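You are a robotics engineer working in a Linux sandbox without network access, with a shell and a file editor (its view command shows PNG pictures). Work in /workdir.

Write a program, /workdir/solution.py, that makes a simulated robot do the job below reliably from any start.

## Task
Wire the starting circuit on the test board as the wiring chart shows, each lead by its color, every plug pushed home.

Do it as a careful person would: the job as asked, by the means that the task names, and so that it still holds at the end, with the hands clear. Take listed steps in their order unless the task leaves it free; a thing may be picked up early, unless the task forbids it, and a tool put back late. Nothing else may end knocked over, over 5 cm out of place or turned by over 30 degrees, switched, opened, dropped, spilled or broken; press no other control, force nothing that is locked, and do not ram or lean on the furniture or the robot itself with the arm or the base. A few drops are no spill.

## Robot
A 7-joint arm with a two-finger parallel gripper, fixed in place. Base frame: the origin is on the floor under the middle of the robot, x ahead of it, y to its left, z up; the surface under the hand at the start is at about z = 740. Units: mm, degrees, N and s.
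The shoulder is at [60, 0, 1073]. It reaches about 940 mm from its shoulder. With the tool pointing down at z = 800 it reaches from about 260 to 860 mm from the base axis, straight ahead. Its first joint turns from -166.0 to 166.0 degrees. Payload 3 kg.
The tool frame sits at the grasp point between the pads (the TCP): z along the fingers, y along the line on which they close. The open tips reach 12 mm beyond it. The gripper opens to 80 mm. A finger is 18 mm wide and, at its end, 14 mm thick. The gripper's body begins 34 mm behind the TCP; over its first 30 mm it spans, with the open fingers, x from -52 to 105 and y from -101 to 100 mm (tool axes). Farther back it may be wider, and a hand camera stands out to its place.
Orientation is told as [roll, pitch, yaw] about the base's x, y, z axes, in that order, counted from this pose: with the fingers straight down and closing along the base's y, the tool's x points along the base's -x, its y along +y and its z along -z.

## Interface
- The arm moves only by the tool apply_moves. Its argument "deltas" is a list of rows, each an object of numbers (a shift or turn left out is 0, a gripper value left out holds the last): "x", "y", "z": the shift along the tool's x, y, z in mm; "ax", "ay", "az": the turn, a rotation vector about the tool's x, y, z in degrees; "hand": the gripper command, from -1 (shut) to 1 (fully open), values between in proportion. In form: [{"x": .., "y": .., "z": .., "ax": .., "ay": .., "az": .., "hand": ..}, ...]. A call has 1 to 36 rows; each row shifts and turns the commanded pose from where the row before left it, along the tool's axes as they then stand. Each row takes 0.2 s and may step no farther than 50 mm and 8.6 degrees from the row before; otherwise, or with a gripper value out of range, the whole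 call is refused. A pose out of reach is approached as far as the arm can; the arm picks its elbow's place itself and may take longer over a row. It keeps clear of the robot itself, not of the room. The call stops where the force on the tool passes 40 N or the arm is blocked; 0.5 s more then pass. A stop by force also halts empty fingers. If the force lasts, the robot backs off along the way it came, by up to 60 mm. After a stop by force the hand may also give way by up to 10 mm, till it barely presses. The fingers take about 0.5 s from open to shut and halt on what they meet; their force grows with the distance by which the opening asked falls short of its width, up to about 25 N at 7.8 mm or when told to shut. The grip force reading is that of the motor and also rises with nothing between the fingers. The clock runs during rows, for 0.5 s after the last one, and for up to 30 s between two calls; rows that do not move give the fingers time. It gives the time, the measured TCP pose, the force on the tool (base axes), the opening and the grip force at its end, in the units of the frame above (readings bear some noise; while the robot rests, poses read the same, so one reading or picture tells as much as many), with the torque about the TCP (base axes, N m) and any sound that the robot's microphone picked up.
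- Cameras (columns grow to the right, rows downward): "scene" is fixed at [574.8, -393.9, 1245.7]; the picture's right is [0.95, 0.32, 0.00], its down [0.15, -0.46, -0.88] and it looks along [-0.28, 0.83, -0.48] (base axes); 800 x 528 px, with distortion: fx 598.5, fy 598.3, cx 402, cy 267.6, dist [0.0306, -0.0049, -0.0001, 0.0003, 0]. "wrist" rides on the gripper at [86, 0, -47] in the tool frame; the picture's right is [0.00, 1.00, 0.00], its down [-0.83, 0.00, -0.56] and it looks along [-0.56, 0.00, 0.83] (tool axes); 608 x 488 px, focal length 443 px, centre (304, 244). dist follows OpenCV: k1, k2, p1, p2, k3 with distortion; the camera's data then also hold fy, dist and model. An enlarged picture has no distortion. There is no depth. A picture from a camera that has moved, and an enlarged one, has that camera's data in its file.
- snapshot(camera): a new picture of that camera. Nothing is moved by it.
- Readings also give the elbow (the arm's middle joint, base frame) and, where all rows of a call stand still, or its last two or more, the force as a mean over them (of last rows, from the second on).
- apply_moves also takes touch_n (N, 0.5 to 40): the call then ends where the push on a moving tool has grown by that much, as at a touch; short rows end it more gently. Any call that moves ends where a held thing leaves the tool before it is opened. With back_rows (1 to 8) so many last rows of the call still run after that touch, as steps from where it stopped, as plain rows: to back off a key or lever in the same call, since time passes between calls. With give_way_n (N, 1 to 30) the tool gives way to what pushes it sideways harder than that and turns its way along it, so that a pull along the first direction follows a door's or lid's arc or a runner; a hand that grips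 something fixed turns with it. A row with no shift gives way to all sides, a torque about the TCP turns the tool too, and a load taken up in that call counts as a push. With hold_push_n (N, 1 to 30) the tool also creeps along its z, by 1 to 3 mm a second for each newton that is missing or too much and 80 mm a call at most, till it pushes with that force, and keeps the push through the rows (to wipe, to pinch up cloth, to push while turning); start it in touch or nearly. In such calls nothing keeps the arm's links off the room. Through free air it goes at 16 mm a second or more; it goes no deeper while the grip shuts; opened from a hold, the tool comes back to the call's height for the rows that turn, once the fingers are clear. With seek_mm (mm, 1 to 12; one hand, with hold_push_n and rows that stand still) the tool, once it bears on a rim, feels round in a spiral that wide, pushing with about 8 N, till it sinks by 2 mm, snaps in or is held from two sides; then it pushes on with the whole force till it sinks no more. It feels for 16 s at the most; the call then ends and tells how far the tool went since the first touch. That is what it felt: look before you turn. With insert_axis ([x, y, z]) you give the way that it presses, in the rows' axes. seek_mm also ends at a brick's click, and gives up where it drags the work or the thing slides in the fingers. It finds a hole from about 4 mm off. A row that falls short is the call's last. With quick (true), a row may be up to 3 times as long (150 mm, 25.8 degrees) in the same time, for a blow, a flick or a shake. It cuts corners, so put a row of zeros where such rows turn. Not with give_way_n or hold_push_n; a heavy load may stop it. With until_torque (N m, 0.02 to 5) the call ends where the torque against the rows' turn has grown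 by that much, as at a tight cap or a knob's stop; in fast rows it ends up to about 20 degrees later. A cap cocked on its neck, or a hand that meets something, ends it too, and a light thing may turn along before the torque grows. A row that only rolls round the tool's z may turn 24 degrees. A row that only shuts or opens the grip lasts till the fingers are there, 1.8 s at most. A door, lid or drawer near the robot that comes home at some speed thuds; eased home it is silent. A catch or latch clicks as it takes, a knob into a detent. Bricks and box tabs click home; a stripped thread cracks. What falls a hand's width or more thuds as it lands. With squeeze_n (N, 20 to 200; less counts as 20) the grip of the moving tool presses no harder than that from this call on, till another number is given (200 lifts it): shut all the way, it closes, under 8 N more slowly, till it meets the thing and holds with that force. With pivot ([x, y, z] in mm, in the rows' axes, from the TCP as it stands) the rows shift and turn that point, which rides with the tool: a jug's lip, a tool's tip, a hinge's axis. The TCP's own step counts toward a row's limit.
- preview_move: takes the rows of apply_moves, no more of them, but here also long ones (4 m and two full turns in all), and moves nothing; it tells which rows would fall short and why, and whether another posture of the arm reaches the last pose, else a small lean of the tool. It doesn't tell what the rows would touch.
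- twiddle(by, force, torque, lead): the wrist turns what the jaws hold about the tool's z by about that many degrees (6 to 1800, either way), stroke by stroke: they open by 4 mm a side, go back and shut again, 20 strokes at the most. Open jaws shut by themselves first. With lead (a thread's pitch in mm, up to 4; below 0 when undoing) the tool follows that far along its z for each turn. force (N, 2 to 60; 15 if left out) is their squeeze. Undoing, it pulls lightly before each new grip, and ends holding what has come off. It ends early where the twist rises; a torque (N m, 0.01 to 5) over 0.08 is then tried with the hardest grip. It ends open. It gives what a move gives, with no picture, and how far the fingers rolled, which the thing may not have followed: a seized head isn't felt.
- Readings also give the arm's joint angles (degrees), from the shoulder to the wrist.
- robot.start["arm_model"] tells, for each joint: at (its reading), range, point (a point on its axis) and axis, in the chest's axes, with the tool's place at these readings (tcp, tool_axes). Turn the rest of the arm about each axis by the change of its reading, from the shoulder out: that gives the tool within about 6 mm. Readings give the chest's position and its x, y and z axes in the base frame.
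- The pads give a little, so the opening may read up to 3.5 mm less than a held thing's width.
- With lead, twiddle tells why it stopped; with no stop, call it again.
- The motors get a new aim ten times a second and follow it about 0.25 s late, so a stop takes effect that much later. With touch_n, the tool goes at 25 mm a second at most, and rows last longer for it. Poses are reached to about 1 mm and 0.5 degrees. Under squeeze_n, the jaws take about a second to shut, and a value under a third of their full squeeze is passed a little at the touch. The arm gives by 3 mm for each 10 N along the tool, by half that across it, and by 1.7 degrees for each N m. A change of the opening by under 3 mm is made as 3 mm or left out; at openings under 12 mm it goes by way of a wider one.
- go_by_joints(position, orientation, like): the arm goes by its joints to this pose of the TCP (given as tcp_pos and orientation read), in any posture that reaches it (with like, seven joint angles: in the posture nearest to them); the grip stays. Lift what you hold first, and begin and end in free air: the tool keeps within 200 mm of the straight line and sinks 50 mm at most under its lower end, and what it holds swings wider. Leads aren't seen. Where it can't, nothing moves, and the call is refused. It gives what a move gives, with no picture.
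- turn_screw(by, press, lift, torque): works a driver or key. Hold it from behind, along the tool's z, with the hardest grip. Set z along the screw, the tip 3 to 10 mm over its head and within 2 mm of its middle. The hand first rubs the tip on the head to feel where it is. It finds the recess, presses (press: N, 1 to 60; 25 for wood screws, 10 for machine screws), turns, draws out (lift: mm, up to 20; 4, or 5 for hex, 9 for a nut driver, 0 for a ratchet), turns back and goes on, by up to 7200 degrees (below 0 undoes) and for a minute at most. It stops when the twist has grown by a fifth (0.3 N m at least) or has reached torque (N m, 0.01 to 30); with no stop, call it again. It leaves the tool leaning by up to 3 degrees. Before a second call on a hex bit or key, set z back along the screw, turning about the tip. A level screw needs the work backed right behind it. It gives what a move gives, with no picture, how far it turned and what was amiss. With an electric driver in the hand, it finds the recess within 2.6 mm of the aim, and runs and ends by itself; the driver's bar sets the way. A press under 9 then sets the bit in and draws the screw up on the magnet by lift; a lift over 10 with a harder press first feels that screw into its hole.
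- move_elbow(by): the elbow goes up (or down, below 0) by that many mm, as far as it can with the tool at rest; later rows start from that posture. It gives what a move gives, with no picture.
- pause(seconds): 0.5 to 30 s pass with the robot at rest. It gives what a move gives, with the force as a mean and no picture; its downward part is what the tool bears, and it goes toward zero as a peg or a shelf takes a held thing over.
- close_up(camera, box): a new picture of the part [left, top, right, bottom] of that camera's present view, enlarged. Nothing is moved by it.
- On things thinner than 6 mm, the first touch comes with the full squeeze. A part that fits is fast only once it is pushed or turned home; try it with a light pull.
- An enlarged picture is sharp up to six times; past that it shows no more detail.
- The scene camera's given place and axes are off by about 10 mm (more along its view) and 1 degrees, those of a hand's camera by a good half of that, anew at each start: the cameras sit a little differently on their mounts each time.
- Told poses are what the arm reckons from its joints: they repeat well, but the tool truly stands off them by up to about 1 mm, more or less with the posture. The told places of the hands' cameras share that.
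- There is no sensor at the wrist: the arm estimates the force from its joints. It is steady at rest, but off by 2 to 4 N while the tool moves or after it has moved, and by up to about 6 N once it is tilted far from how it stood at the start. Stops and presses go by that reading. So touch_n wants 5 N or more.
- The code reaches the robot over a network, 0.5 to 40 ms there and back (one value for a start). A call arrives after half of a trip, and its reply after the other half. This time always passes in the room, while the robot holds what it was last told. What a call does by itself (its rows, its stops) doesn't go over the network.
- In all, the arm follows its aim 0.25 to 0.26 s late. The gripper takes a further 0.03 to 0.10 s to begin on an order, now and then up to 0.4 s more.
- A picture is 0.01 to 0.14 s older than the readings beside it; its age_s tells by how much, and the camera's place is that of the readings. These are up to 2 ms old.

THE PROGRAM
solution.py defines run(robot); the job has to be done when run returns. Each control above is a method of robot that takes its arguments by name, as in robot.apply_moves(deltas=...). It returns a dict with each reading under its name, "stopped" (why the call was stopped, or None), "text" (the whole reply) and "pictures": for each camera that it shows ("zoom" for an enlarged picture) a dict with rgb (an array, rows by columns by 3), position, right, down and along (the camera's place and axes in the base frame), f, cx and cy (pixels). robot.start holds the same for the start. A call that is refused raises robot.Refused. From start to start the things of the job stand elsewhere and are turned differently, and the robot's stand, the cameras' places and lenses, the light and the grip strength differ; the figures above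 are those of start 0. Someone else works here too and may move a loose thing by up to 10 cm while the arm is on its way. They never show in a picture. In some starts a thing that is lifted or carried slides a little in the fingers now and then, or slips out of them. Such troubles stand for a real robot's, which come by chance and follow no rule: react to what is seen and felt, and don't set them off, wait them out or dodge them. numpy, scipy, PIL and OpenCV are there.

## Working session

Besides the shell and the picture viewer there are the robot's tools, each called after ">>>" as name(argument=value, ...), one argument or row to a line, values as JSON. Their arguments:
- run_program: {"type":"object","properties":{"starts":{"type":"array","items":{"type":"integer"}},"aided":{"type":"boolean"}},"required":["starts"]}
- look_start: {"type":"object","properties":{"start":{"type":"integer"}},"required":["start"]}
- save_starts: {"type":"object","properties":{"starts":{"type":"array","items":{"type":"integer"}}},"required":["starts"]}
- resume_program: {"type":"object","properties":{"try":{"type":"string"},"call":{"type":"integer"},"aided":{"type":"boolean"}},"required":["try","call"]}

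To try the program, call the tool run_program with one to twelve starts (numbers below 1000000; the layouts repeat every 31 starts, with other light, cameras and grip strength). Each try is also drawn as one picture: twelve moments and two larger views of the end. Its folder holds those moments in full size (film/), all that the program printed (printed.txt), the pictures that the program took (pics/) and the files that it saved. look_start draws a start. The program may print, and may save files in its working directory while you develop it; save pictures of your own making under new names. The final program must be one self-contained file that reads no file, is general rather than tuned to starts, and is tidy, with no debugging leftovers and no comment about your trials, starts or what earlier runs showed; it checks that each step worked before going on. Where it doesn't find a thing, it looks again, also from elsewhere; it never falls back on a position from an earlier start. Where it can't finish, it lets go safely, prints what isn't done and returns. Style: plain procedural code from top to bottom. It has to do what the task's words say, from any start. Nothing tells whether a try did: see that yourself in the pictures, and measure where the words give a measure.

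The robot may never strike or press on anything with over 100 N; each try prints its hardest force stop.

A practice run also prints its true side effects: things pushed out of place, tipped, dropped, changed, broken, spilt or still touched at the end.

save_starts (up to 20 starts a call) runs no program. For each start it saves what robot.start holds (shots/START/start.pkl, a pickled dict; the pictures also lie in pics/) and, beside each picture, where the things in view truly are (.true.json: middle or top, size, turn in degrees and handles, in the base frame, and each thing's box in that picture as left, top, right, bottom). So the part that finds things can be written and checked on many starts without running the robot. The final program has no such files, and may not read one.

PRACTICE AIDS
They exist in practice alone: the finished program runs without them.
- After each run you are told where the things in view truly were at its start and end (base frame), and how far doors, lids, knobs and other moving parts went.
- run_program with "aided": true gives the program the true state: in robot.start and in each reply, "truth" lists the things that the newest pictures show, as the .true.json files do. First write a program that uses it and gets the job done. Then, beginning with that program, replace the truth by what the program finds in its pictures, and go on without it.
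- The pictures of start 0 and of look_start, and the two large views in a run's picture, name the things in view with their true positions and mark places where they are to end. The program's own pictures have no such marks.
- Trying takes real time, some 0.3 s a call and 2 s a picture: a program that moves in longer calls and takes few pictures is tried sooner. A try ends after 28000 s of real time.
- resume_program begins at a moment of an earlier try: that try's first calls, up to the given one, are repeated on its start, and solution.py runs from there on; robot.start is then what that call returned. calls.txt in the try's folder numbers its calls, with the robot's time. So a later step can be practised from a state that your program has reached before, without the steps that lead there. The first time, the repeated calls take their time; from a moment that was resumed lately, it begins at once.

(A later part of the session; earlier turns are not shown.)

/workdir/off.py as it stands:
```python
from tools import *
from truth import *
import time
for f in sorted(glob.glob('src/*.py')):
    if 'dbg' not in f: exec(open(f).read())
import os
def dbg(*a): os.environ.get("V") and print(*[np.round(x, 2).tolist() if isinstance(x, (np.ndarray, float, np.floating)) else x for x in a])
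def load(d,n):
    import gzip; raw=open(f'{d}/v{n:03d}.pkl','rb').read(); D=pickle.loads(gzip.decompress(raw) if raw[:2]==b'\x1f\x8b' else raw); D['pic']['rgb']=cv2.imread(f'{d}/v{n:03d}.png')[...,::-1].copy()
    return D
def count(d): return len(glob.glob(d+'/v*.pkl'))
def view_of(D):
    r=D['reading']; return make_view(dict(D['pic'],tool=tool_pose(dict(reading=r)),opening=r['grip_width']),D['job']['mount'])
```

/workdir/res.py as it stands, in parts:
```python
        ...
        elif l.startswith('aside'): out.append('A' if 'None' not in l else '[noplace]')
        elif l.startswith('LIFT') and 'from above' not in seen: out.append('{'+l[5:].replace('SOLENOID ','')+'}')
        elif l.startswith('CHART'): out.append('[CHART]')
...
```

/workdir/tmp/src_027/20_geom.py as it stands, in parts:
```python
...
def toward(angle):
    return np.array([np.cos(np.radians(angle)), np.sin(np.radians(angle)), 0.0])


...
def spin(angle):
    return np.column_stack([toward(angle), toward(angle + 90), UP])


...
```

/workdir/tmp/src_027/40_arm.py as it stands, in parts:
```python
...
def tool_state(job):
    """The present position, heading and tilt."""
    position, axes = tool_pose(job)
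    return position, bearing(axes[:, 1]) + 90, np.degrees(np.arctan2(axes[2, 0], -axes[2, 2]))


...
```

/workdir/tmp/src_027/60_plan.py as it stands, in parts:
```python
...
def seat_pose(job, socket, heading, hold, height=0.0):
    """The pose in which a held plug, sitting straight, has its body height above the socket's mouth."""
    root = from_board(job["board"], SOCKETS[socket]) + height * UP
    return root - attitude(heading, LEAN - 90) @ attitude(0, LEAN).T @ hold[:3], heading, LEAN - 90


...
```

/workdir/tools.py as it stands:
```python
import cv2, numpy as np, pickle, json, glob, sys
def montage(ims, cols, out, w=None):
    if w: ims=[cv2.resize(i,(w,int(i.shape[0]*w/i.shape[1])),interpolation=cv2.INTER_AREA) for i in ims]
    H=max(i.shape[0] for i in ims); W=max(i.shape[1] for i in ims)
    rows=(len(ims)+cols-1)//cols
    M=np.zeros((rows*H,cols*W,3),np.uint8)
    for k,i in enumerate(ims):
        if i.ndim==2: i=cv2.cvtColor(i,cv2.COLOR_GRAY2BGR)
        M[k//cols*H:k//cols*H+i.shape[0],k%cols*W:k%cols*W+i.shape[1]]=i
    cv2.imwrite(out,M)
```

```bash
cd /workdir && python3 res.py 027 | cut -c1-400; grep -H -E '^(check|pressed)' runs/027_start*/log.txt | sed 's/runs.027_//; s/log.txt//; s/SOLENOID //g; s/BATTERY/BAT/g' | tr -d "'" | cut -c1-300; grep -n -E '\[[-0-9]+, [-0-9]+, -?(1[0-9][0-9]|[7-9][0-9]),' runs/027_start*/log.txt | awk -F: '{c[$1]++; if(c[$1]<=2) print}' | cut -c1-220
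```

```text
  6  W! W! G! Gs G! YA Y! Y.! R! R! B[F]A[thud] BcccA B! Bj Bs B! C OK
 15  W! W! GA G! Gs G! YA Y! Y..! R? R[F]m RcA R! R..! B! B! C(BATTERY - 1.3) C(BLADE IN 0.9)(KEY B 1.5) C(KEY S 1.0) C  done. Empty sockets: none - plugs that may not be home: BLADE OUT, SOLENOID GND
 18  W! W W W W W WNU[pop]! W W W W W G! Gs[F] G! YA Y! Y! R! R! B! B! W![F][hook] C(BRAKE IN 1.4)(BLADE OUT 0.7)(BATTERY + 0.9) C(BRAKE OUT 1.3) C OK
 19  W! W[F] W[F][stopped in row 3: the arm was blocked (f] Ws W![F][hook] GA G..jA G! G! YA Y! Y! R! R! BA B! B....! C[F](KEY S 0.8)(BRAKE OUT 1.1)(BLADE IN 1.4)[F][F][pop][F](GND 0.2) C(KEY B None)(BATTERY + None) C(BRAKE IN 0.5) C RA RA[thud] RA RA RA RA RA RA RA RA RA RA RA RA RA RA RA[F] RA[F] RA RA RA RA RA RA RA RA RA RA RA RA RA RA RA RA RA RA C Not done. Empty sockets: KEY B, BATTERY + - 
 20  WA W! Ws W! GA G! G....j G.! Y! Y![F][hook] R! R..! BA BA B.jA B.![F][hook] Bs B..! C(COIL 0.6)(BLADE OUT 0.7)(BRAKE OUT 0.9)(BLADE IN 1.2) C OK
 21  W! W[F] W![F][hook] G! G! YA Y? Y! Y.! R! R..! BA BjA BjA[F] B! Bs B! C(KEY S 1.0)(COIL 1.1)(BLADE OUT 1.0) C OK
start15/:check 0.03 {KEY S: 0.77 0.5, BRAKE IN: 0.76 0.4, COIL: 0.81 0.2, BLADE OUT: 0.82 -0.0, BLADE IN: 0.85 -0.0, BRAKE OUT: 0.82 -0.2, KEY B: 0.82 0.7, BAT +: 0.77 -0.5, GND: 0.78 0.5, BAT -: 0.75 1.2}
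start15/:pressed BAT - 1.3 12.8
start15/:check 0.32 {KEY S: 0.77 0.7, BRAKE IN: 0.75 0.1, COIL: 0.83 0.2, BLADE OUT: 0.82 -0.0, BLADE IN: 0.86 1.0, BRAKE OUT: 0.84 -0.3, KEY B: 0.86 1.2, BAT +: 0.80 -0.1, GND: 0.79 0.4, BAT -: 0.77 -0.3}
start15/:pressed BLADE IN 0.9 12.4
start15/:pressed KEY B 1.5 11.3
start15/:check -0.2 {KEY S: 0.79 0.9, BRAKE IN: 0.73 0.2, COIL: 0.84 0.3, BLADE OUT: 0.84 0.4, BLADE IN: 0.83 0.2, BRAKE OUT: 0.84 -0.1, KEY B: 0.83 -0.3, BAT +: 0.84 -0.2, GND: 0.80 0.5, BAT -: 0.77 -0.3}
start15/:pressed KEY S 1.0 11.3
start15/:check -0.2 {KEY S: 0.77 -0.4, BRAKE IN: 0.73 0.2, COIL: 0.83 0.3, BLADE OUT: 0.83 0.9, BLADE IN: 0.84 0.2, BRAKE OUT: 0.83 0.2, KEY B: 0.83 -0.1, BAT +: 0.86 -0.1, GND: 0.79 0.7, BAT -: 0.78 -0.2}
start18/:check 0.32 {BRAKE IN: 0.73 1.4, COIL: 0.78 -0.1, BLADE OUT: 0.78 1.0, BLADE IN: 0.79 -0.2, BRAKE OUT: 0.80 0.7, BAT +: 0.81 1.0, KEY B: 0.81 -0.0, GND: 0.77 0.1, BAT -: 0.76 -0.1, KEY S: 0.71 0.4}
start18/:pressed BRAKE IN 1.4 11.3
start18/:pressed BLADE OUT 0.7 13.9
start18/:pressed BAT + 0.9 11.3
start18/:check 0.2 {BRAKE IN: 0.71 0.1, COIL: 0.76 0.0, BLADE OUT: 0.78 0.1, BLADE IN: 0.83 0.0, BRAKE OUT: 0.82 0.8, BAT +: 0.82 0.0, KEY B: 0.84 -0.2, GND: 0.79 0.0, BAT -: 0.79 -0.2, KEY S: 0.75 0.0}
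start18/:pressed BRAKE OUT 1.3 11.3
start18/:check 0.3 {BRAKE IN: 0.75 0.0, COIL: 0.78 -0.1, BLADE OUT: 0.78 0.0, BLADE IN: 0.85 0.1, BRAKE OUT: 0.83 -0.3, BAT +: 0.81 0.0, KEY B: 0.84 -0.1, GND: 0.79 0.0, BAT -: 0.79 0.1, KEY S: 0.76 0.2}
start19/:check 0.6 {BRAKE IN: 0.75 0.7, KEY S: 0.78 0.9, COIL: 0.77 0.1, BLADE OUT: 0.82 0.1, BRAKE OUT: 0.85 0.7, BLADE IN: 0.87 1.2, KEY B: 0.80 -0.4, BAT +: 0.83 0.2, GND: 0.76 0.7, BAT -: 0.78 -0.1}
start19/:pressed KEY S 0.8 11.4
start19/:pressed BRAKE OUT 1.1 11.4
start19/:pressed BLADE IN 1.4 11.4
start19/:pressed GND 0.2 12.6
start19/:check 0.59 {BRAKE IN: 0.77 0.6, KEY S: 0.76 0.1, COIL: 0.82 0.1, BLADE OUT: 0.80 0.4, BRAKE OUT: 0.85 -0.1, BLADE IN: 0.86 0.1, KEY B: 0.44 -0.4, BAT +: 0.46 -0.9, GND: 0.74 -0.4, BAT -: 0.79 -0.1}
start19/:pressed KEY B None 0.0
start19/:pressed BAT + None 0.0
start19/:check 0.5 {BRAKE IN: 0.77 0.8, KEY S: 0.76 0.4, COIL: 0.83 0.2, BLADE OUT: 0.80 0.0, BRAKE OUT: 0.85 0.0, BLADE IN: 0.85 0.1, GND: 0.74 -0.2, BAT -: 0.80 0.0}
start19/:pressed BRAKE IN 0.5 14.6
start19/:check 0.39 {BRAKE IN: 0.74 0.1, KEY S: 0.78 0.1, COIL: 0.82 0.1, BLADE OUT: 0.78 0.1, BRAKE OUT: 0.84 -0.1, BLADE IN: 0.87 -0.3, GND: 0.73 0.1, BAT -: 0.79 -0.1}
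start19/:check 0.3 {BRAKE IN: 0.75 0.5, KEY S: 0.77 0.2, COIL: 0.83 0.4, BLADE OUT: 0.78 0.0, BRAKE OUT: 0.85 0.0, BLADE IN: 0.87 -0.1, GND: 0.71 -0.3, BAT -: 0.79 0.2}
start20/:check 0.44 {BRAKE IN: 0.71 0.3, KEY S: 0.68 0.6, COIL: 0.81 1.1, BLADE OUT: 0.81 1.0, BRAKE OUT: 0.82 0.9, BLADE IN: 0.86 1.1, KEY B: 0.80 -0.1, BAT +: 0.80 -0.0, GND: 0.76 -0.4, BAT -: 0.79 -0.5}
start20/:pressed COIL 0.6 12.0
start20/:pressed BLADE OUT 0.7 11.1
start20/:pressed BRAKE OUT 0.9 11.3
start20/:pressed BLADE IN 1.2 11.1
start20/:check 0.6 {BRAKE IN: 0.76 0.4, KEY S: 0.69 0.4, COIL: 0.80 0.1, BLADE OUT: 0.80 0.1, BRAKE OUT: 0.85 0.1, BLADE IN: 0.81 -0.7, KEY B: 0.85 0.1, BAT +: 0.85 -0.1, GND: 0.77 0.4, BAT -: 0.79 -0.1}
start21/:check 0.6 {BRAKE IN: 0.76 0.1, KEY S: 0.72 1.2, COIL: 0.84 1.2, BLADE OUT: 0.80 0.7, BRAKE OUT: 0.82 0.2, BLADE IN: 0.83 0.1, KEY B: 0.80 0.6, BAT +: 0.84 -0.1, GND: 0.77 0.0, BAT -: 0.81 0.6}
start21/:pressed KEY S 1.0 11.0
start21/:pressed COIL 1.1 11.2
start21/:pressed BLADE OUT 1.0 11.2
start21/:check 0.33 {BRAKE IN: 0.78 0.2, KEY S: 0.75 0.5, COIL: 0.82 -0.0, BLADE OUT: 0.80 0.4, BRAKE OUT: 0.83 0.3, BLADE IN: 0.85 -0.1, KEY B: 0.85 0.5, BAT +: 0.85 -0.0, GND: 0.79 -0.2, BAT -: 0.83 0.7}
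start6/:check 0.33 {BRAKE IN: 0.76 -0.1, KEY S: 0.75 0.4, COIL: 0.82 0.2, BLADE OUT: 0.80 -0.0, BRAKE OUT: 0.85 0.2, BLADE IN: 0.81 -0.9, KEY B: 0.85 -0.7, BAT +: 0.83 0.7, GND: 0.77 0.4, BAT -: 0.78 0.7}
runs/027_start15/log.txt:723:   mv t=945.4 n=5 [-116.3, 55.3, 302.4] sw 163 tilt 0 F [0.4, -1.6, -0.5] w 11.3 [101, -22, -72, 129, -25, 61, -142]  
runs/027_start15/log.txt:787:   mv t=1014.0 n=32 [404.1, 34.6, 439.6] sw 197 tilt -0 F [1.3, -1.3, -1.6] w 11.3 [59, -39, -73, 105, -37, 89, -173]  
runs/027_start18/log.txt:148:   mv t=186.8 n=6 [-98.1, -38.5, 232.0] sw -133 tilt -0 F [0.6, 0.7, 0.4] w 11.2 [-20, -31, 70, 145, 37, 53, 111]  
runs/027_start18/log.txt:150:   mv t=190.9 n=13 [-98.7, -38.9, 147.6] sw -134 tilt -41 F [-2.1, -0.3, 0.8] w 11.2 [-50, -59, 103, 124, 29, 78, 119]  
runs/027_start19/log.txt:206:   mv t=285.7 n=7 [315.0, 40.8, 245.3] sw 152 tilt 49 F [3.1, 1.2, 0.4] w 24.4 [87, 35, -75, 138, -12, -8, -123]  
runs/027_start19/log.txt:291:   mv t=397.1 n=12 [-155.3, 19.0, 245.3] sw 162 tilt 45 F [3.8, -0.9, 1.9] w 23.4 [159, 21, -82, 153, 48, -14, -184]  
runs/027_start20/log.txt:742:   mv t=944.7 n=36 [399.1, 57.3, 440.8] sw 190 tilt 0 F [-0.3, -0.7, -0.2] w 11.3 [142, -47, -90, 81, -47, 96, -162]  
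runs/027_start20/log.txt:743:   mv t=945.4 n=1 [403.1, 61.6, 441.0] sw 197 tilt -0 F [-0.9, -0.5, 0.1] w 11.3 [144, -48, -90, 80, -48, 97, -169]  
runs/027_start21/log.txt:216:   mv t=287.2 n=12 [-153.9, 19.0, 244.1] sw 162 tilt 45 F [3.4, 0.3, -2.5] w 23.2 [157, 20, -80, 152, 53, -14, -189]  
runs/027_start21/log.txt:218:   mv t=288.0 n=1 [-153.8, 19.0, 245.0] sw 162 tilt 45 F [2.8, -0.2, -0.8] w 23.2 [158, 20, -81, 152, 54, -14, -189]  
```

```bash
cd /workdir && sed -n 728,760p runs/027_start20/log.txt | cut -c1-200; grep -n -B6 -A10 'thud' runs/027_start6/log.txt | cut -c1-220 | head -40; grep -n -B12 -A8 ' pop' runs/027_start19/log.txt | cut -c1-220 | head -40
```

```text
   mv t=921.5 n=0 [329.9, -42.2, 365.5] sw 24 tilt 30 F [-0.7, -1.4, 0.8] w 80.0 [63, 15, -41, 96, -2, 100, -24]  
   mv t=924.2 n=11 [239.2, -52.0, 246.5] sw -49 tilt 49 F [-0.2, -2.2, 0.7] w 26.0 [59, 23, -44, 110, 39, 100, 22]  
   mv t=925.7 n=5 [239.4, -51.0, 99.9] sw -48 tilt 49 F [-1.4, -1.9, 0.7] w 26.0 [55, 39, -38, 111, 47, 90, 11]  
   pic 70
   mv t=927.6 n=2 [263.4, -102.3, 80.5] sw -44 tilt 49 F [-0.2, -1.0, 0.7] w 26.0 [55, 38, -40, 118, 46, 87, 5]  
   pic 71
   plug black 0.9900000095367432 [221.34, -122.13, 6.0] -153.64
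   close 0.52 [221.57, -121.61, 6.06] -154.77 rise -4.06
   mv t=929.9 n=2 [225.8, -119.2, 38.1] sw -48 tilt 45 F [-0.4, -1.0, 0.3] w 26.0 [59, 38, -38, 125, 50, 76, 3]  
   mv t=931.0 n=3 [227.1, -118.5, 22.1] sw -48 tilt 45 F [-1.4, -2.4, 0.5] w 26.0 [59, 41, -38, 124, 52, 76, 2]  
   mv t=931.8 n=1 [226.5, -119.7, 16.7] sw -47 tilt 45 F [-1.8, -2.5, 0.0] w 26.0 [59, 41, -37, 124, 53, 76, 1]  
   mv t=932.7 n=1 [225.6, -119.4, 16.5] sw -47 tilt 45 F [-1.7, -2.8, 0.1] w 11.1 [59, 41, -37, 124, 53, 76, 1]  
plan SOLENOID GND 80.0 -10.0
   mv t=937.0 n=19 [257.5, -103.1, 440.2] sw -48 tilt 0 F [-0.2, -0.1, -1.0] w 11.1 [72, -29, -36, 126, -17, 79, 66]  
   mv t=944.7 n=36 [399.1, 57.3, 440.8] sw 190 tilt 0 F [-0.3, -0.7, -0.2] w 11.3 [142, -47, -90, 81, -47, 96, -162]  
   mv t=945.4 n=1 [403.1, 61.6, 441.0] sw 197 tilt -0 F [-0.9, -0.5, 0.1] w 11.3 [144, -48, -90, 80, -48, 97, -169]  
   mv t=947.1 n=0 [403.0, 61.5, 441.3] sw 197 tilt 0 F [-0.8, -0.3, -0.2] w 11.3 [159, -21, -129, 83, -16, 84, -185]  
   mv t=955.4 n=32 [98.6, 54.5, 180.8] sw 171 tilt -14 F [-0.6, -1.1, -0.2] w 11.3 [164, -75, -92, 104, -65, 94, -128]  
aside (0, 49.0) ([285.0, 30.0, 6.0], 150)
   mv t=959.4 n=13 [100.6, 58.7, 439.1] sw 171 tilt -0 F [-0.6, 0.1, -1.1] w 11.1 [161, -60, -72, 94, -58, 104, -130]  
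   mv t=967.2 n=36 [414.4, -66.1, 439.4] sw -29 tilt -0 F [-0.1, -1.2, 0.0] w 11.1 [102, -31, -72, 108, -30, 84, 53]  
   mv t=970.3 n=13 [528.1, -110.1, 439.8] sw -101 tilt 0 F [0.7, -0.2, -0.1] w 11.1 [98, -13, -90, 101, -13, 79, 111]  
   mv t=977.8 n=25 [292.0, 29.5, 94.9] sw -101 tilt 49 F [0.4, 1.4, 0.0] w 11.1 [136, -59, -118, 124, -2, 28, 82]  
   mv t=979.3 n=5 [289.7, 27.1, 30.5] sw -101 tilt 49 F [1.6, 0.3, -0.6] w 11.1 [140, -65, -124, 122, -4, 25, 79]  
   mv t=980.8 n=5 [290.5, 26.5, 17.8] sw -101 tilt 49 F [2.7, 0.6, 0.4] w 11.1 [141, -66, -126, 120, -4, 25, 78]  
   mv t=981.8 n=1 [290.6, 26.4, 17.8] sw -101 tilt 49 F [2.8, 0.6, 0.2] w 24.1 [141, -66, -126, 120, -4, 25, 78]  
   mv t=983.1 n=4 [290.1, 26.1, 68.0] sw -101 tilt 49 F [0.9, 1.6, -0.8] w 24.1 [138, -62, -121, 124, -4, 27, 82]  
   mv t=985.2 n=8 [290.1, 25.6, 245.6] sw -101 tilt 49 F [0.9, -0.6, -0.8] w 24.1 [123, -47, -100, 127, 4, 40, 90]  
   mv t=986.9 n=0 [289.7, 26.0, 245.6] sw -101 tilt 49 F [1.3, -0.5, 0.1] w 24.1 [148, -18, -128, 124, 47, 52, 61]  
   mv t=988.2 n=4 [290.7, 25.3, 380.7] sw -101 tilt 49 F [2.8, -0.6, -0.5] w 24.1 [131, -3, -115, 117, 50, 70, 70]  
   mv t=993.0 n=1 [329.4, -41.6, 365.3] sw 25 tilt 30 F [-1.2, -3.8, 0.9] w 24.1 [26, 12, 0, 96, -9, 101, -18]  
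   mv t=994.2 n=1 [330.1, -43.1, 365.2] sw 25 tilt 30 F [-1.4, -4.0, 0.3] w 80.0 [26, 11, 0, 97, -10, 100, -18]  
   mv t=994.9 n=1 [330.6, -42.2, 365.2] sw 25 tilt 30 F [-1.6, -4.3, 0.4] w 80.0 [26, 12, 0, 96, -9, 100, -18]  
560-   mv t=753.1 n=4 [130.3, -151.0, 24.9] sw -5 tilt 22 F [4.9, -0.9, 4.5] w 26.5 [-10, 12, -8, 163, 6, 27, -3]  
561-   mv t=753.9 n=1 [131.3, -150.9, 20.2] sw -5 tilt 22 F [6.4, -2.1, 4.9] w 26.6 [-10, 13, -8, 163, 6, 26, -3]  
562-   mv t=754.6 n=1 [129.7, -151.5, 19.9] sw -5 tilt 22 F [6.2, -3.4, 5.1] w 26.6 [-11, 13, -8, 163, 7, 26, -4]  
563-   mv t=755.4 n=1 [130.3, -152.1, 19.7] sw -5 tilt 22 F [6.9, -3.5, 6.8] w 26.6 [-11, 13, -8, 163, 7, 26, -4]  
564-   mv t=756.1 n=1 [130.6, -149.6, 21.5] sw -5 tilt 21 F [3.6, -0.1, 5.0] w 12.6 [-11, 13, -8, 163, 6, 26, -4]  stopped in row 1: the force on the tool passed its limit at 40 N (the readings are from af
565-aside (0, 22) ([225.0, -120.0, 6.0], -180)
566:   mv t=761.4 n=19 [136.8, -134.5, 439.5] sw -5 tilt 0 F [-0.9, -1.3, 0.0] w 11.8 [-13, -51, -5, 146, -4, 86, 6] thud 
567-   mv t=765.3 n=17 [505.4, -120.3, 438.1] sw -61 tilt 0 F [-1.4, -1.1, -0.3] w 11.8 [-40, -4, -19, 107, -1, 77, 57]  
568-   mv t=772.9 n=25 [226.2, -119.1, 98.2] sw -62 tilt 22 F [-1.0, -0.3, 0.4] w 11.8 [-25, 1, -13, 157, 28, 39, 27]  
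569-   mv t=774.5 n=5 [225.2, -119.2, 33.3] sw -61 tilt 22 F [-1.0, -2.2, 1.0] w 11.8 [-26, 15, -10, 154, 42, 32, 15]  
570-   mv t=775.8 n=4 [225.7, -120.2, 21.8] sw -62 tilt 22 F [-0.1, -0.7, 1.3] w 11.8 [-26, 17, -9, 153, 44, 30, 13]  
571-   mv t=776.8 n=1 [225.8, -120.2, 21.8] sw -62 tilt 22 F [-0.2, -0.6, 1.1] w 23.8 [-26, 17, -9, 153, 44, 30, 13]  
572-   mv t=778.1 n=4 [224.8, -120.3, 71.9] sw -62 tilt 22 F [0.5, -0.9, 0.2] w 23.8 [-24, 7, -13, 156, 34, 35, 23]  
573-   mv t=780.1 n=7 [224.7, -120.8, 245.7] sw -62 tilt 22 F [-0.2, -0.3, 2.7] w 23.8 [-28, -23, -13, 154, 13, 63, 43]  
574-   mv t=783.4 n=14 [329.4, -41.3, 364.3] sw 35 tilt 30 F [-0.3, -0.7, -0.4] w 79.9 [-19, 0, -13, 112, -15, 94, -30]  
575-   mv t=784.2 n=1 [330.5, -42.1, 364.9] sw 35 tilt 30 F [-0.5, -0.5, -0.7] w 79.9 [-19, -1, -13, 113, -16, 94, -29]  
576-   pic 62
1073-   mv t=1317.4 n=1 [-20.7, -44.8, 69.6] sw 94 tilt -0 F [-0.4, -0.9, 3.5] w 11.4 [61, 13, -13, 151, 11, 16, -97]  
1074-   mv t=1319.1 n=6 [-20.9, -44.8, 68.2] sw 94 tilt -0 F [-3.7, -4.0, 20.5] w 11.4 [60, 14, -12, 151, 11, 16, -97]  
1075-   mv t=1320.2 n=3 [-20.9, -44.8, 68.3] sw 94 tilt -0 F [-0.4, -0.2, 3.5] w 11.4 [60, 14, -12, 151, 11, 16, -97]  
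1076-pressed BLADE IN 1.4 11.4
1077-   mv t=1321.1 n=1 [-20.9, -44.8, 68.5] sw 94 tilt -0 F [-0.4, -0.1, 3.8] w 22.4 [60, 14, -13, 151, 11, 16, -97]  
1078-   mv t=1324.4 n=14 [-20.9, -45.0, 198.2] sw 94 tilt -0 F [-0.1, 2.5, 1.6] w 22.4 [60, -9, -15, 151, -4, 38, -86]  
1079-from above SOLENOID GND 170.0 14.95
1080-   mv t=1325.6 n=2 [-25.9, -44.5, 238.0] sw 94 tilt -0 F [-4.2, 21.6, -23.6] w 20.0 [62, -14, -17, 149, -6, 44, -84]  
1081-   mv t=1327.1 n=5 [-15.1, 48.3, 240.4] sw 93 tilt -0 F [-23.3, 6.6, -23.7] w 24.2 [62, 2, -18, 131, 1, 48, -90]  
1082-   mv t=1327.9 n=0 [-15.0, 48.4, 240.7] sw 93 tilt -0 F [-23.1, 7.1, -23.8] w 24.2 [62, 1, -18, 131, 1, 47, -90]  
1083-   mv t=1328.7 n=5 [-20.4, 44.3, 241.5] sw 92 tilt -1 F [-12.1, 2.2, -14.3] w 23.6 [62, 1, -17, 132, 1, 47, -89]  stopped in row 2: the force on the tool passed its limit at 53 N (the readings are from af
1084-   mv t=1333.1 n=25 [16.6, 38.4, 230.2] sw 11 tilt 2 F [-13.0, 7.1, -11.6] w 31.2 [57, 2, -16, 132, 0, 48, -6]  stopped in row 11: the force on the tool passed its limit at 44 N (the readings are from a
1085:   mv t=1334.1 n=5 [9.1, 34.9, 251.6] sw 10 tilt 2 F [-2.3, 1.8, 2.9] w 34.0 [56, -1, -14, 132, -2, 51, -5] pop stopped in row 3: the force on the tool passed its limit at 61 N (the readings are from af
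1086-   mv t=1338.3 n=4 [95.9, 45.2, 245.6] sw -84 tilt 0 F [-1.7, 0.5, 3.7] w 33.8 [35, 2, -3, 129, 0, 48, 87]  
1087-   mv t=1339.2 n=2 [96.1, 44.7, 197.0] sw -84 tilt 0 F [-1.2, 0.2, 2.4] w 33.8 [35, 7, -2, 132, 1, 41, 87]  
1088-   mv t=1342.7 n=15 [97.2, 44.6, 84.2] sw -84 tilt -0 F [-0.4, -0.1, 8.1] w 33.8 [32, 22, 1, 132, -1, 27, 88]  
1089-   mv t=1343.4 n=1 [96.0, 45.7, 77.5] sw -84 tilt -0 F [-0.5, -0.7, 7.3] w 33.8 [32, 22, 1, 132, -1, 25, 89]  
1090-   mv t=1344.1 n=1 [95.8, 45.1, 76.1] sw -84 tilt 0 F [0.6, -0.3, 6.9] w 33.8 [31, 23, 1, 132, -1, 26, 88]  
1091-   mv t=1349.6 n=1 [95.4, 44.6, 75.4] sw -84 tilt 0 F [0.0, -1.3, 7.0] w 12.8 [32, 23, 1, 132, -1, 26, 88]  
1092-   mv t=1351.3 n=6 [95.5, 45.1, 75.2] sw -84 tilt 0 F [-4.2, -2.7, 22.3] w 12.6 [32, 23, 1, 132, -1, 25, 88]  
1093-   mv t=1352.4 n=3 [95.3, 44.8, 75.3] sw -84 tilt 0 F [-0.3, -1.4, 7.3] w 12.6 [32, 23, 1, 132, -1, 26, 88]  
```

```bash
cd /workdir && sed -n 1,200p jams.py | head -30; python3 - <<'E'
import glob,re
for d in sorted(glob.glob('runs/027_start*')):
    L=open(d+'/log.txt').read().split('\n')
    for i,l in enumerate(L):
        if l.startswith('probe') and 'snap' not in l and float(re.findall(r'-?\d+\.\d+',l)[2])<=9:
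            k=i
            while not L[k].startswith('hold'): k-=1
            p=k
            while not L[p].startswith('plan'): p-=1
            print('==',d,L[p],L[k], L[k-2][-60:])
            j=i-1
            while not L[j].startswith(('probe','hold')): j-=1
            for m in range(j,i+1):
                if L[m].startswith('   step'): print('   ',L[m].strip(), re.search(r'F \[.*?\] w \S+',L[m-1])[0])
E
```

```text
# jams.py RUN : hover pictures before each jam
from tools import *
import re
ims=[]
for d in sorted(glob.glob(f'runs/{sys.argv[1]}_start*')):
    pic=0;steps=[]
    for l in open(d+'/log.txt'):
        if l.startswith('   pic'): pic=int(l.split()[1]);steps=[]
        if l.startswith('plan'): plan=l.strip()
        if l.startswith('hold'): hold=l.split('low')[0].split(' ',2)[2]
        if l.startswith('   scene') and 'hover' in l: sc=int(l.split()[1])
        if l.startswith('   step'): steps.append('%s/%s'%tuple(l.split()[1:3]))
        if l.startswith('probe') and 'snap' not in l and float(re.findall(r'-?\d+\.\d+',l)[2])<=9:
            print(d[5:],plan,hold,pic,' '.join(steps[-8:]))
            a=cv2.imread(d+'/s%03d.jpg'%sc); b=cv2.imread(d+'/v%03d.png'%pic)
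            im=np.hstack([cv2.resize(a,(600,400)),cv2.resize(b,(400,400))]); cv2.putText(im,d[5:],(8,390),0,.8,(0,255,255),2); ims.append(im)
montage(ims[:12],2,'tmp/m1.png',w=1000)
== runs/027_start19 plan SOLENOID COIL 80.0 5.0 hold 0.9800000190734863 [20.18, 0.2, -9.5, 8.0] low 0.9800000190734863 [20.18, 0.2, -9.5, 8.0]  F [-4.9, 1.6, 2.9] w 11.4 [52, 40, -18, 95, 11, 88, -186]  
    step -6.14 2.96 4.46 F [-4.1, 1.2, 5.2] w 11.4
    step -6.0 3.86 8.46 F [-4.2, 0.4, 12.3] w 11.4
    step -1.17 7.86 9.56 F [-11.3, -2.8, 5.2] w 11.4
    step 0.41 10.26 13.76 F [-10.7, -2.6, 10.9] w 11.4
    step 1.82 10.76 16.36 F [-13.5, -6.1, 17.5] w 11.4
    step 1.55 10.66 17.06 F [-3.8, 0.2, 15.1] w 11.4
    step 2.46 11.16 17.16 F [-16.8, -7.4, 21.9] w 11.4
    step 1.05 10.86 17.86 F [2.2, 4.4, 14.3] w 11.4
    step 1.46 11.06 17.76 F [-4.5, -1.3, 17.9] w 11.4
== runs/027_start20 plan BLADE OUT 100.0 12.89 hold 0.9599999785423279 [17.5, 0.9, -9.5, 2.0] low 0.9599999785423279 [17.5, 0.9, -9.5, 2.0]  F [-3.2, -3.8, 1.2] w 11.1 [63, 35, -6, 103, 4, 83, -180]  
    step -4.12 3.24 4.34 F [-1.6, -1.3, 2.8] w 11.1
    step -3.59 6.44 8.74 F [-2.4, -1.2, 5.2] w 11.1
    step -3.5 7.64 12.14 F [-3.8, -3.4, 11.7] w 11.1
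    step -1.93 9.64 13.54 F [-8.4, -10.8, 14.7] w 11.1
    step -0.09 11.14 15.74 F [-10.0, -13.6, 18.0] w 11.3
    step -0.45 11.94 17.44 F [-3.5, -4.2, 14.4] w 11.3
    step 0.07 12.34 18.44 F [-12.6, -18.6, 22.7] w 11.3
    step -0.45 12.34 19.04 F [-0.8, -0.6, 16.8] w 11.3
    step 0.21 12.54 19.24 F [-7.4, -10.3, 22.3] w 11.1
== runs/027_start20 plan SOLENOID GND 80.0 -10.0 hold 0.8600000143051147 [19.4, -0.6, -9.5, 0.0] low 0.8600000143051147 [19.4, -0.6, -9.5, 0.0] 41 F [-2.5, -3.4, 1.1] w 15.8 [39, 47, 9, 81, 1, 92, -168]  
    step -2.67 3.44 4.34 F [-3.2, -4.5, 3.4] w 15.8
    step -2.67 7.44 8.94 F [-3.7, -4.6, 4.8] w 15.8
    step -2.67 9.04 13.14 F [-4.9, -6.3, 11.2] w 15.8
    step -1.17 10.34 14.94 F [-9.3, -11.1, 16.6] w 15.8
    step -0.26 10.34 16.44 F [-12.8, -14.1, 20.0] w 15.8
    step -0.48 10.24 16.64 F [-2.8, -6.4, 15.4] w 15.5
    step 0.18 10.54 16.74 F [-16.0, -18.4, 21.1] w 15.5
    step -0.84 10.54 17.24 F [0.9, -2.9, 15.8] w 15.5
    step -0.56 10.84 17.44 F [-6.8, -9.0, 19.2] w 15.5
== runs/027_start21 plan SOLENOID GND 75.0 -10.0 hold 1.0 [20.22, 0.5, -9.5, 0.0] low 1.0 [20.22, 0.5, -9.5, 0.0] -41 F [3.0, 1.0, 1.2] w 11.2 [39, 40, -9, 92, 6, 89, -182]  
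    step 0.34 3.24 4.3 F [4.4, 0.6, 2.4] w 11.2
    step 0.51 7.44 8.74 F [0.7, 0.2, 5.5] w 11.2
    step 0.56 7.84 13.14 F [-1.6, -1.1, 13.5] w 11.2
    step 0.61 8.14 13.74 F [-2.3, -1.3, 15.6] w 11.2
    step 1.11 8.64 14.24 F [-7.0, -3.9, 18.7] w 11.2
    step 0.66 8.54 14.94 F [3.6, 0.9, 17.6] w 11.2
    step 1.61 8.94 15.04 F [-12.2, -9.0, 23.3] w 11.2
    step 0.89 8.74 15.64 F [9.1, 2.9, 13.7] w 11.2
    step 1.25 8.94 15.64 F [0.0, -2.1, 17.1] w 11.2
== runs/027_start21 plan SOLENOID GND 75.0 -10.0 hold 0.88 [20.6, -0.0, -9.5, 0.0] low 0.88 [20.6, -0.0, -9.5, 0.0] -41 F [2.7, 0.9, 1.4] w 14.8 [34, 40, -3, 93, 3, 88, -179]  
    step -0.91 3.32 4.3 F [1.4, -0.8, 3.3] w 14.5
    step -0.08 4.32 8.82 F [0.7, 0.2, 12.4] w 10.8
    step 0.68 5.12 10.02 F [0.0, -0.9, 14.9] w 10.8
    step 3.8 7.82 11.02 F [1.5, 1.3, 9.2] w 10.8
    step 3.27 7.82 13.92 F [10.3, 6.7, 12.1] w 10.8
    step 6.03 10.42 14.12 F [1.5, 2.2, 13.1] w 10.8
    step 4.87 10.32 16.92 F [16.8, 9.5, 11.6] w 10.8
    step 5.09 10.42 17.02 F [6.9, 3.9, 16.4] w 10.8
== runs/027_start6 plan BATTERY - 105.0 15.31 hold 1.0 [20.06, -0.1, -9.5, 0.0] low 1.0 [20.06, -0.1, -9.5, 0.0] -0.7, -2.0, -1.4] w 11.3 [-15, 33, 32, 110, -14, 84, -169]  
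    step 0.76 2.43 4.3 F [2.5, -1.2, 2.5] w 11.3
    step 0.88 4.33 6.3 F [3.1, -2.3, 3.2] w 11.3
    step 0.88 7.63 10.03 F [2.9, -2.2, 3.5] w 11.3
    step 0.98 9.13 13.53 F [1.0, -1.9, 10.7] w 11.3
    step 1.0 9.73 15.23 F [-0.5, -1.5, 15.6] w 11.3
    step 1.6 9.93 16.03 F [-6.5, -4.6, 20.1] w 11.3
    step 1.31 9.73 16.43 F [4.5, -1.4, 14.5] w 11.3
    step 1.92 10.13 16.43 F [-11.4, -3.9, 20.5] w 11.3
    step 1.09 10.03 17.03 F [6.3, 2.4, 15.4] w 11.3
    step 1.38 10.23 17.13 F [-2.5, -2.3, 19.9] w 11.3
```

```bash
cd /workdir && grep -n -B22 'step 0.61 8.14' runs/027_start21/log.txt | cut -c1-200; grep -n -B1 'step 1.0 9.73' runs/027_start6/log.txt | cut -c1-200; head -3 runs/027_start21/calls.txt
```

```text
655-   mv t=855.3 n=1 [229.6, -115.0, 15.9] sw -22 tilt 49 F [-0.6, 0.5, 0.0] w 11.2 [31, 45, -27, 111, 31, 81, -4]  
656-plan SOLENOID GND 75.0 -10.0
657-   mv t=859.6 n=19 [262.5, -93.2, 439.5] sw -22 tilt -0 F [2.0, -0.2, -0.1] w 11.2 [45, -20, -32, 121, -11, 77, 32]  
658-   mv t=867.3 n=35 [409.4, 60.8, 439.2] sw 204 tilt -0 F [2.8, -0.2, -0.5] w 11.2 [22, 25, -22, 70, 10, 87, -209]  
659-   mv t=868.1 n=0 [409.7, 61.1, 439.3] sw 204 tilt -0 F [3.8, -0.5, 0.1] w 11.2 [22, 25, -22, 70, 10, 87, -209]  
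660-   mv t=877.1 n=32 [98.6, 52.8, 153.5] sw 181 tilt -41 F [3.4, 1.6, 2.0] w 11.2 [40, 36, -10, 93, 6, 93, -182]  
661-   pic 70
662-high 1.0 [19.74, 0.5, -9.5, 0.0]
663-   mv t=879.5 n=4 [99.4, 54.3, 108.4] sw 181 tilt -41 F [3.0, 1.0, 1.2] w 11.2 [39, 40, -9, 92, 6, 89, -182]  
664-   pic 71
665-hold 1.0 [20.22, 0.5, -9.5, 0.0] low 1.0 [20.22, 0.5, -9.5, 0.0]
666-   scene 16 hover SOLENOID GND
667-   mv t=881.7 n=3 [98.4, 54.0, 85.5] sw 181 tilt -41 F [5.0, 1.8, 0.4] w 11.2 [40, 43, -10, 92, 7, 87, -182]  
668-   mv t=882.4 n=1 [98.9, 53.0, 86.6] sw 181 tilt -41 F [5.2, 1.1, 0.4] w 11.2 [40, 42, -10, 93, 7, 87, -183]  
669-   mv t=883.3 n=1 [98.5, 53.8, 85.9] sw 181 tilt -41 F [5.3, 0.7, 0.0] w 11.2 [40, 42, -10, 93, 7, 86, -182]  
670-   mv t=884.6 n=4 [98.9, 54.4, 80.5] sw 181 tilt -41 F [4.4, 0.6, 2.4] w 11.2 [40, 43, -10, 93, 7, 86, -182]  
671-   step 0.34 3.24 4.3
672-   mv t=885.8 n=3 [99.1, 54.5, 76.3] sw 181 tilt -41 F [0.7, 0.2, 5.5] w 11.2 [40, 44, -10, 92, 7, 86, -182]  
673-   step 0.51 7.44 8.74
674-   mv t=886.9 n=3 [99.0, 54.6, 75.9] sw 181 tilt -41 F [-1.6, -1.1, 13.5] w 11.2 [40, 44, -9, 92, 7, 86, -182]  
675-   step 0.56 7.84 13.14
676-   mv t=887.6 n=1 [98.9, 54.7, 75.6] sw 181 tilt -41 F [-2.3, -1.3, 15.6] w 11.2 [40, 44, -9, 92, 7, 86, -182]  
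677:   step 0.61 8.14 13.74
713-   mv t=972.5 n=1 [-76.8, 55.1, 89.8] sw 182 tilt -42 F [-0.5, -1.5, 15.6] w 11.3 [-14, 37, 31, 109, -16, 82, -168]  
714:   step 1.0 9.73 15.23
1 0.0 s snapshot
2 4.1 s apply_moves
3 6.7 s go_by_joints
```

```bash
cd /workdir && grep -E ' (886.9|885.8|887.6) s' runs/027_start21/calls.txt; python3 mkres.py runs/027_start21 71 'r=job["reading"]
print({k:r[k] for k in ("force","moment","orientation","tcp_pos")})
r=job["reading"]=robot.pause(seconds=1)
print({k:r[k] for k in ("force","moment","orientation","tcp_pos")})
view=make_view(robot.start["pictures"]["scene"]); px=project(view,from_board(job["board"],[96,70,70]))
for h in (110,45):
    im=robot.close_up(camera="scene",box=[int(px[0]-h*1.5),int(px[1]-h),int(px[0]+h*1.5),int(px[1]+h)])["pictures"]["zoom"]["rgb"]; cv2.imwrite("z%d.png"%h,im[...,::-1])
photograph(job); photograph(job,IN_HAND)
shift(job,6*UP,step=3)
r=job["reading"]=robot.pause(seconds=1)
print({k:r[k] for k in ("force","moment","orientation","tcp_pos")})
'
```

```text
560 885.8 s apply_moves
561 886.9 s apply_moves
562 887.6 s apply_moves
```

>>> resume_program(
  try="027_start21",
  call=562,
)

```text
start 21: the program ran to its end; ended at 894 s after 10 calls; force stops 1, the hardest at 40 N; side effects: sc black lead is still touched; picture: runs/028_start21/film.png
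truly, at the start (base frame, mm): red jumper lead middle [241.0, 600.0, 743.0]; red bullet plug middle [125.0, 546.0, 746.0], turned -55.0 degrees; red bullet plug middle [150.0, 510.0, 746.0], turned -55.0 degrees; white jumper lead middle [725.0, 107.0, 743.0]; white bullet plug middle [603.0, 68.0, 746.0], turned -62.0 degrees; white bullet plug middle [624.0, 29.0, 746.0], turned -62.0 degrees; yellow jumper lead middle [207.0, 449.0, 743.0]; yellow bullet plug middle [152.0, 334.0, 746.0], turned -16.0 degrees; yellow bullet plug middle [194.0, 322.0, 746.0], turned -16.0 degrees; green jumper lead middle [59.0, 590.0, 743.0]; green bullet plug middle [-7.0, 480.0, 746.0], turned -21.0 degrees; green bullet plug middle [35.0, 465.0, 746.0], turned -21.0 degrees; black jumper lead middle [488.0, 143.0, 743.0]; black bullet plug middle [386.0, 66.0, 746.0], turned -15.0 degrees; black bullet plug middle [429.0, 55.0, 746.0], turned -15.0 degrees
truly, at the end (base frame, mm): red jumper lead middle [321.0, 337.0, 879.0]; red bullet plug middle [354.0, 433.0, 813.0], turned -55.0 degrees; red bullet plug middle [278.0, 381.0, 791.0], turned 155.0 degrees; white jumper lead middle [336.0, 261.0, 797.0]; white bullet plug middle [436.0, 223.0, 791.0], turned -24.0 degrees; white bullet plug middle [308.0, 351.0, 792.0], turned -166.0 degrees; yellow jumper lead middle [410.0, 248.0, 908.0]; yellow bullet plug middle [357.0, 302.0, 791.0], turned -50.0 degrees; yellow bullet plug middle [466.0, 193.0, 791.0], turned -110.0 degrees; green jumper lead middle [367.0, 292.0, 805.0]; green bullet plug middle [387.0, 272.0, 791.0], turned 54.0 degrees; green bullet plug middle [474.0, 313.0, 798.0], turned 119.0 degrees; black jumper lead middle [506.0, 215.0, 788.0];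 black bullet plug middle [644.0, 93.0, 749.0], turned 145.0 degrees; black bullet plug middle [504.0, 283.0, 802.0], turned 120.0 degrees; wiring chart middle [594.0, 545.0, 873.0], turned -36.0 degrees
{'force': [-2.3, -1.3, 15.6], 'moment': [-0.01, 0.45, 0.28], 'orientation': [0.0, -41.1, -150.0], 'tcp_pos': [511.4, 287.9, 815.3]}
{'force': [-2.4, -1.3, 15.6], 'moment': [0.0, 0.44, 0.29], 'orientation': [0.0, -41.0, -150.0], 'tcp_pos': [511.4, 287.9, 815.3]}
{'force': [1.1, 1.4, 0.5], 'moment': [0.16, 0.23, 0.31], 'orientation': [0.0, -40.7, -150.0], 'tcp_pos': [511.3, 287.8, 815.3]}
```

```bash
cd /workdir && cat src/*.py > solution.py; python3 -c "
from tools import *
d='runs/028_start21/'
montage([cv2.imread(d+n) for n in ('z110.png','z45.png','v001.png','v002.png')],2,'tmp/m1.png',w=700)"
```

```text
(no output)
```

View /workdir/tmp/m1.png

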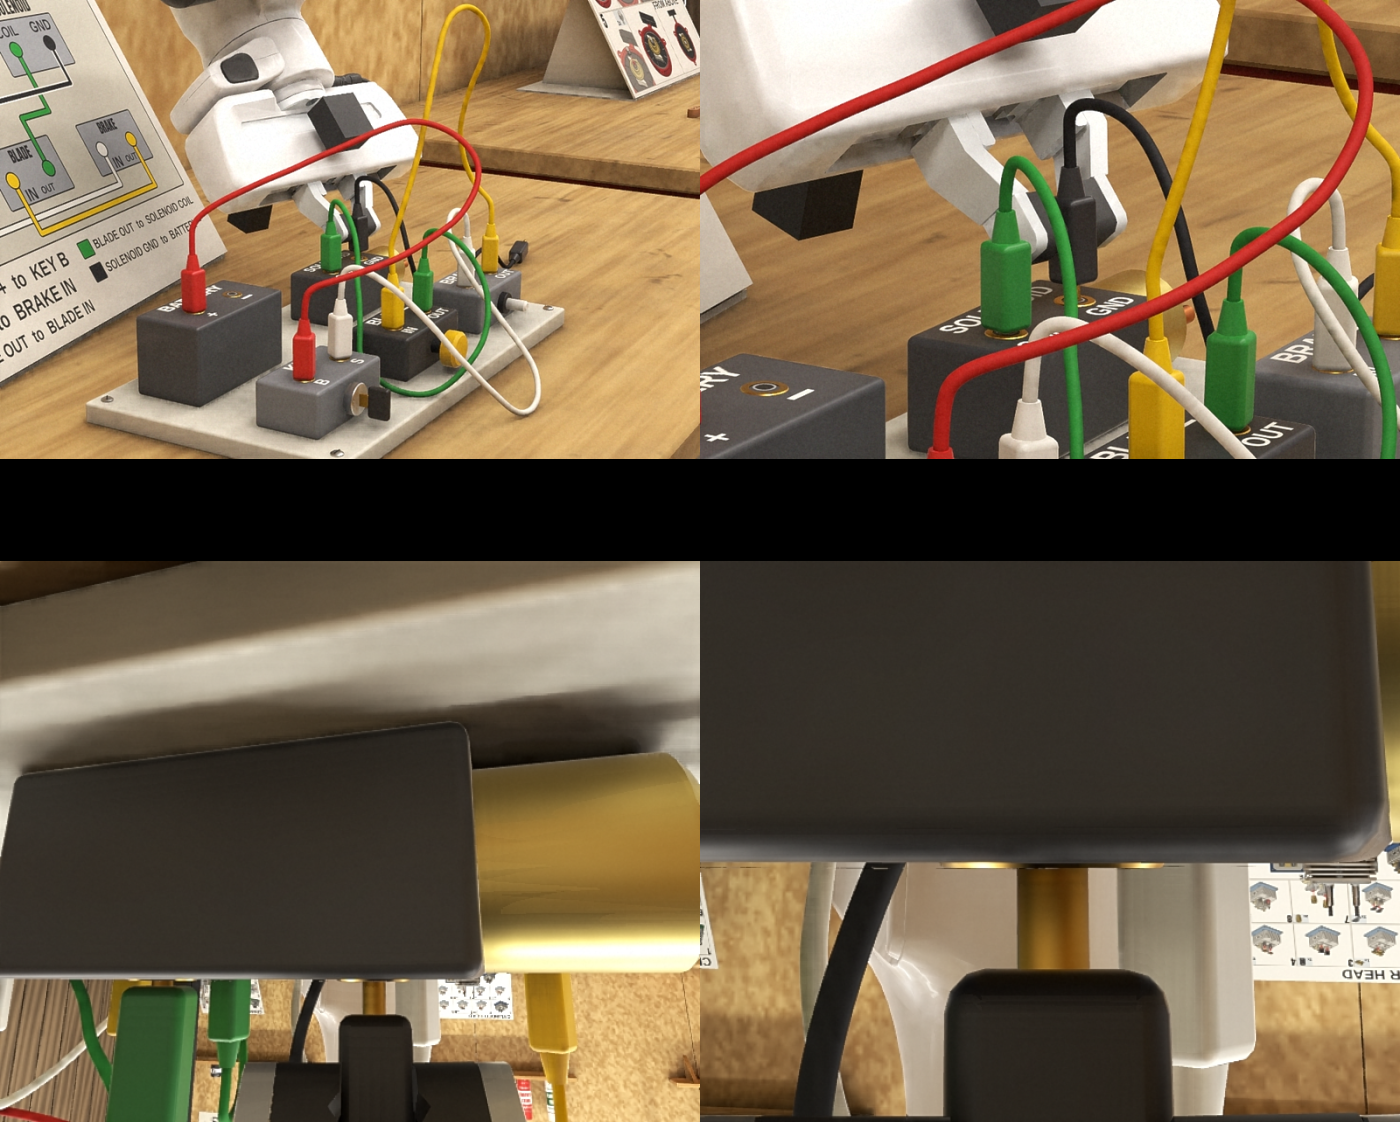

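```bash
cd /workdir && cat > tmp/exp.txt <<'E'
home=seat_pose(job,"SOLENOID GND",job["board"][3]+75,np.array([20.22,0.5,-9.5,0]))
def show(l):
    r=job["reading"]; p,h,t=tool_state(job)
    print(l,np.round((p-home[0])@spin(home[1])-[0,0,14],1),"h %.1f t %.1f"%(h-home[1],t),np.round(np.array(r["force"])@spin(home[1]),1),np.round(np.array(r["moment"])@spin(home[1]),2),r["grip_width"],r.get("heard"),r["stopped"])
show("start")
side=toward(home[1]+90)
E
python3 mkres.py runs/027_start21 71 "$(cat tmp/exp.txt)
for s in (2.5,-5,2.5):
    shift(job,s*side,step=2); show('across %g'%s)
    if 'snap' in job['heard']: return
for k in range(3):
    shift(job,-2.5*UP,step=2); show('harder')
    if 'snap' in job['heard']: return
"
```

```text
(no output)
```

>>> resume_program(
  try="027_start21",
  call=562,
)

```text
start 21: the program ran to its end; ended at 893 s after 7 calls; force stops 0; side effects: sc black lead is still touched; picture: runs/029_start21/film.png
truly, at the start (base frame, mm): red jumper lead middle [241.0, 600.0, 743.0]; red bullet plug middle [125.0, 546.0, 746.0], turned -55.0 degrees; red bullet plug middle [150.0, 510.0, 746.0], turned -55.0 degrees; white jumper lead middle [725.0, 107.0, 743.0]; white bullet plug middle [603.0, 68.0, 746.0], turned -62.0 degrees; white bullet plug middle [624.0, 29.0, 746.0], turned -62.0 degrees; yellow jumper lead middle [207.0, 449.0, 743.0]; yellow bullet plug middle [152.0, 334.0, 746.0], turned -16.0 degrees; yellow bullet plug middle [194.0, 322.0, 746.0], turned -16.0 degrees; green jumper lead middle [59.0, 590.0, 743.0]; green bullet plug middle [-7.0, 480.0, 746.0], turned -21.0 degrees; green bullet plug middle [35.0, 465.0, 746.0], turned -21.0 degrees; black jumper lead middle [488.0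, 143.0, 743.0]; black bullet plug middle [386.0, 66.0, 746.0], turned -15.0 degrees; black bullet plug middle [429.0, 55.0, 746.0], turned -15.0 degrees
truly, at the end (base frame, mm): red jumper lead middle [321.0, 337.0, 879.0]; red bullet plug middle [354.0, 433.0, 813.0], turned -55.0 degrees; red bullet plug middle [278.0, 381.0, 791.0], turned 155.0 degrees; white jumper lead middle [336.0, 261.0, 797.0]; white bullet plug middle [436.0, 223.0, 791.0], turned -24.0 degrees; white bullet plug middle [308.0, 351.0, 792.0], turned -166.0 degrees; yellow jumper lead middle [410.0, 248.0, 908.0]; yellow bullet plug middle [357.0, 302.0, 791.0], turned -50.0 degrees; yellow bullet plug middle [466.0, 193.0, 791.0], turned -110.0 degrees; green jumper lead middle [367.0, 292.0, 805.0]; green bullet plug middle [387.0, 272.0, 791.0], turned 54.0 degrees; green bullet plug middle [474.0, 313.0, 798.0], turned 119.0 degrees; black jumper lead middle [506.0, 215.0, 788.0]; black bullet plug middle [644.0, 93.0, 749.0], turned 145.0 degrees; black bullet plug middle [505.0, 283.0, 801.0], turned 120.0 degrees; wiring chart middle [594.0, 545.0, 873.0], turned -36.0 degrees
start [ 0.4  0.3 -8.1] h -0.0 t -41.1 [-2.6  0.  15.6] [0.22 0.39 0.28] 11.2 None None
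across 2.5 [ 0.5  0.4 -8.3] h 0.1 t -41.2 [-4.5 -3.6 17.4] [0.11 0.42 0.3 ] 11.2 None None
across -5 [ 0.5  0.1 -8.3] h 0.1 t -41.1 [-3.9  4.  14.7] [0.27 0.37 0.23] 11.2 None None
across 2.5 [ 0.5  0.1 -8.3] h 0.0 t -41.1 [-4.2  1.6 14.8] [0.27 0.37 0.23] 11.2 None None
harder [ 0.8  0.2 -9. ] h 0.0 t -41.3 [-6.1  1.4 22.2] [0.16 0.51 0.31] 11.2 None None
harder [ 1.   0.2 -9.4] h -0.0 t -41.2 [-6.   0.  27.3] [0.1  0.47 0.33] 11.2 None None
harder [ 0.9  0.1 -9.5] h -0.0 t -41.2 [-8.2 -0.  33.1] [0.13 0.46 0.34] 11.2 None None
```

```bash
cd /workdir && python3 mkres.py runs/027_start21 71 "$(cat tmp/exp.txt)
def true():
    print([x for x in robot.snapshot(camera='wrist')['truth'] if 'black' in x['name'] and 'plug' in x['name']])
true(); print(from_board(job['board'],SOCKETS['SOLENOID GND']))
tip=from_board(job['board'],SOCKETS['SOLENOID GND'])-4*UP
def rock(axis,a,l):
    p,A=tool_pose(job); v=A.T@axis*a
    send(job,[dict(ax=float(v[0]),ay=float(v[1]),az=float(v[2]))],pivot=(A.T@(tip-p)).tolist()); show(l+' %g'%a)
for axis,l,amp in ((toward(home[1]),'roll',3),(side,'pitch',4),(UP,'twist',8)):
  for a in (amp,-amp,-amp,amp):
    rock(axis,a,l)
    if 'snap' in job['heard']: true(); return
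set_grip(job,20); show('open'); true(); shift(job,5.5*UP); set_grip(job,0); show('shut')
for k in range(4):
    shift(job,-3*UP,step=2); show('harder')
    if 'snap' in job['heard']: return
"
```

```text
(no output)
```

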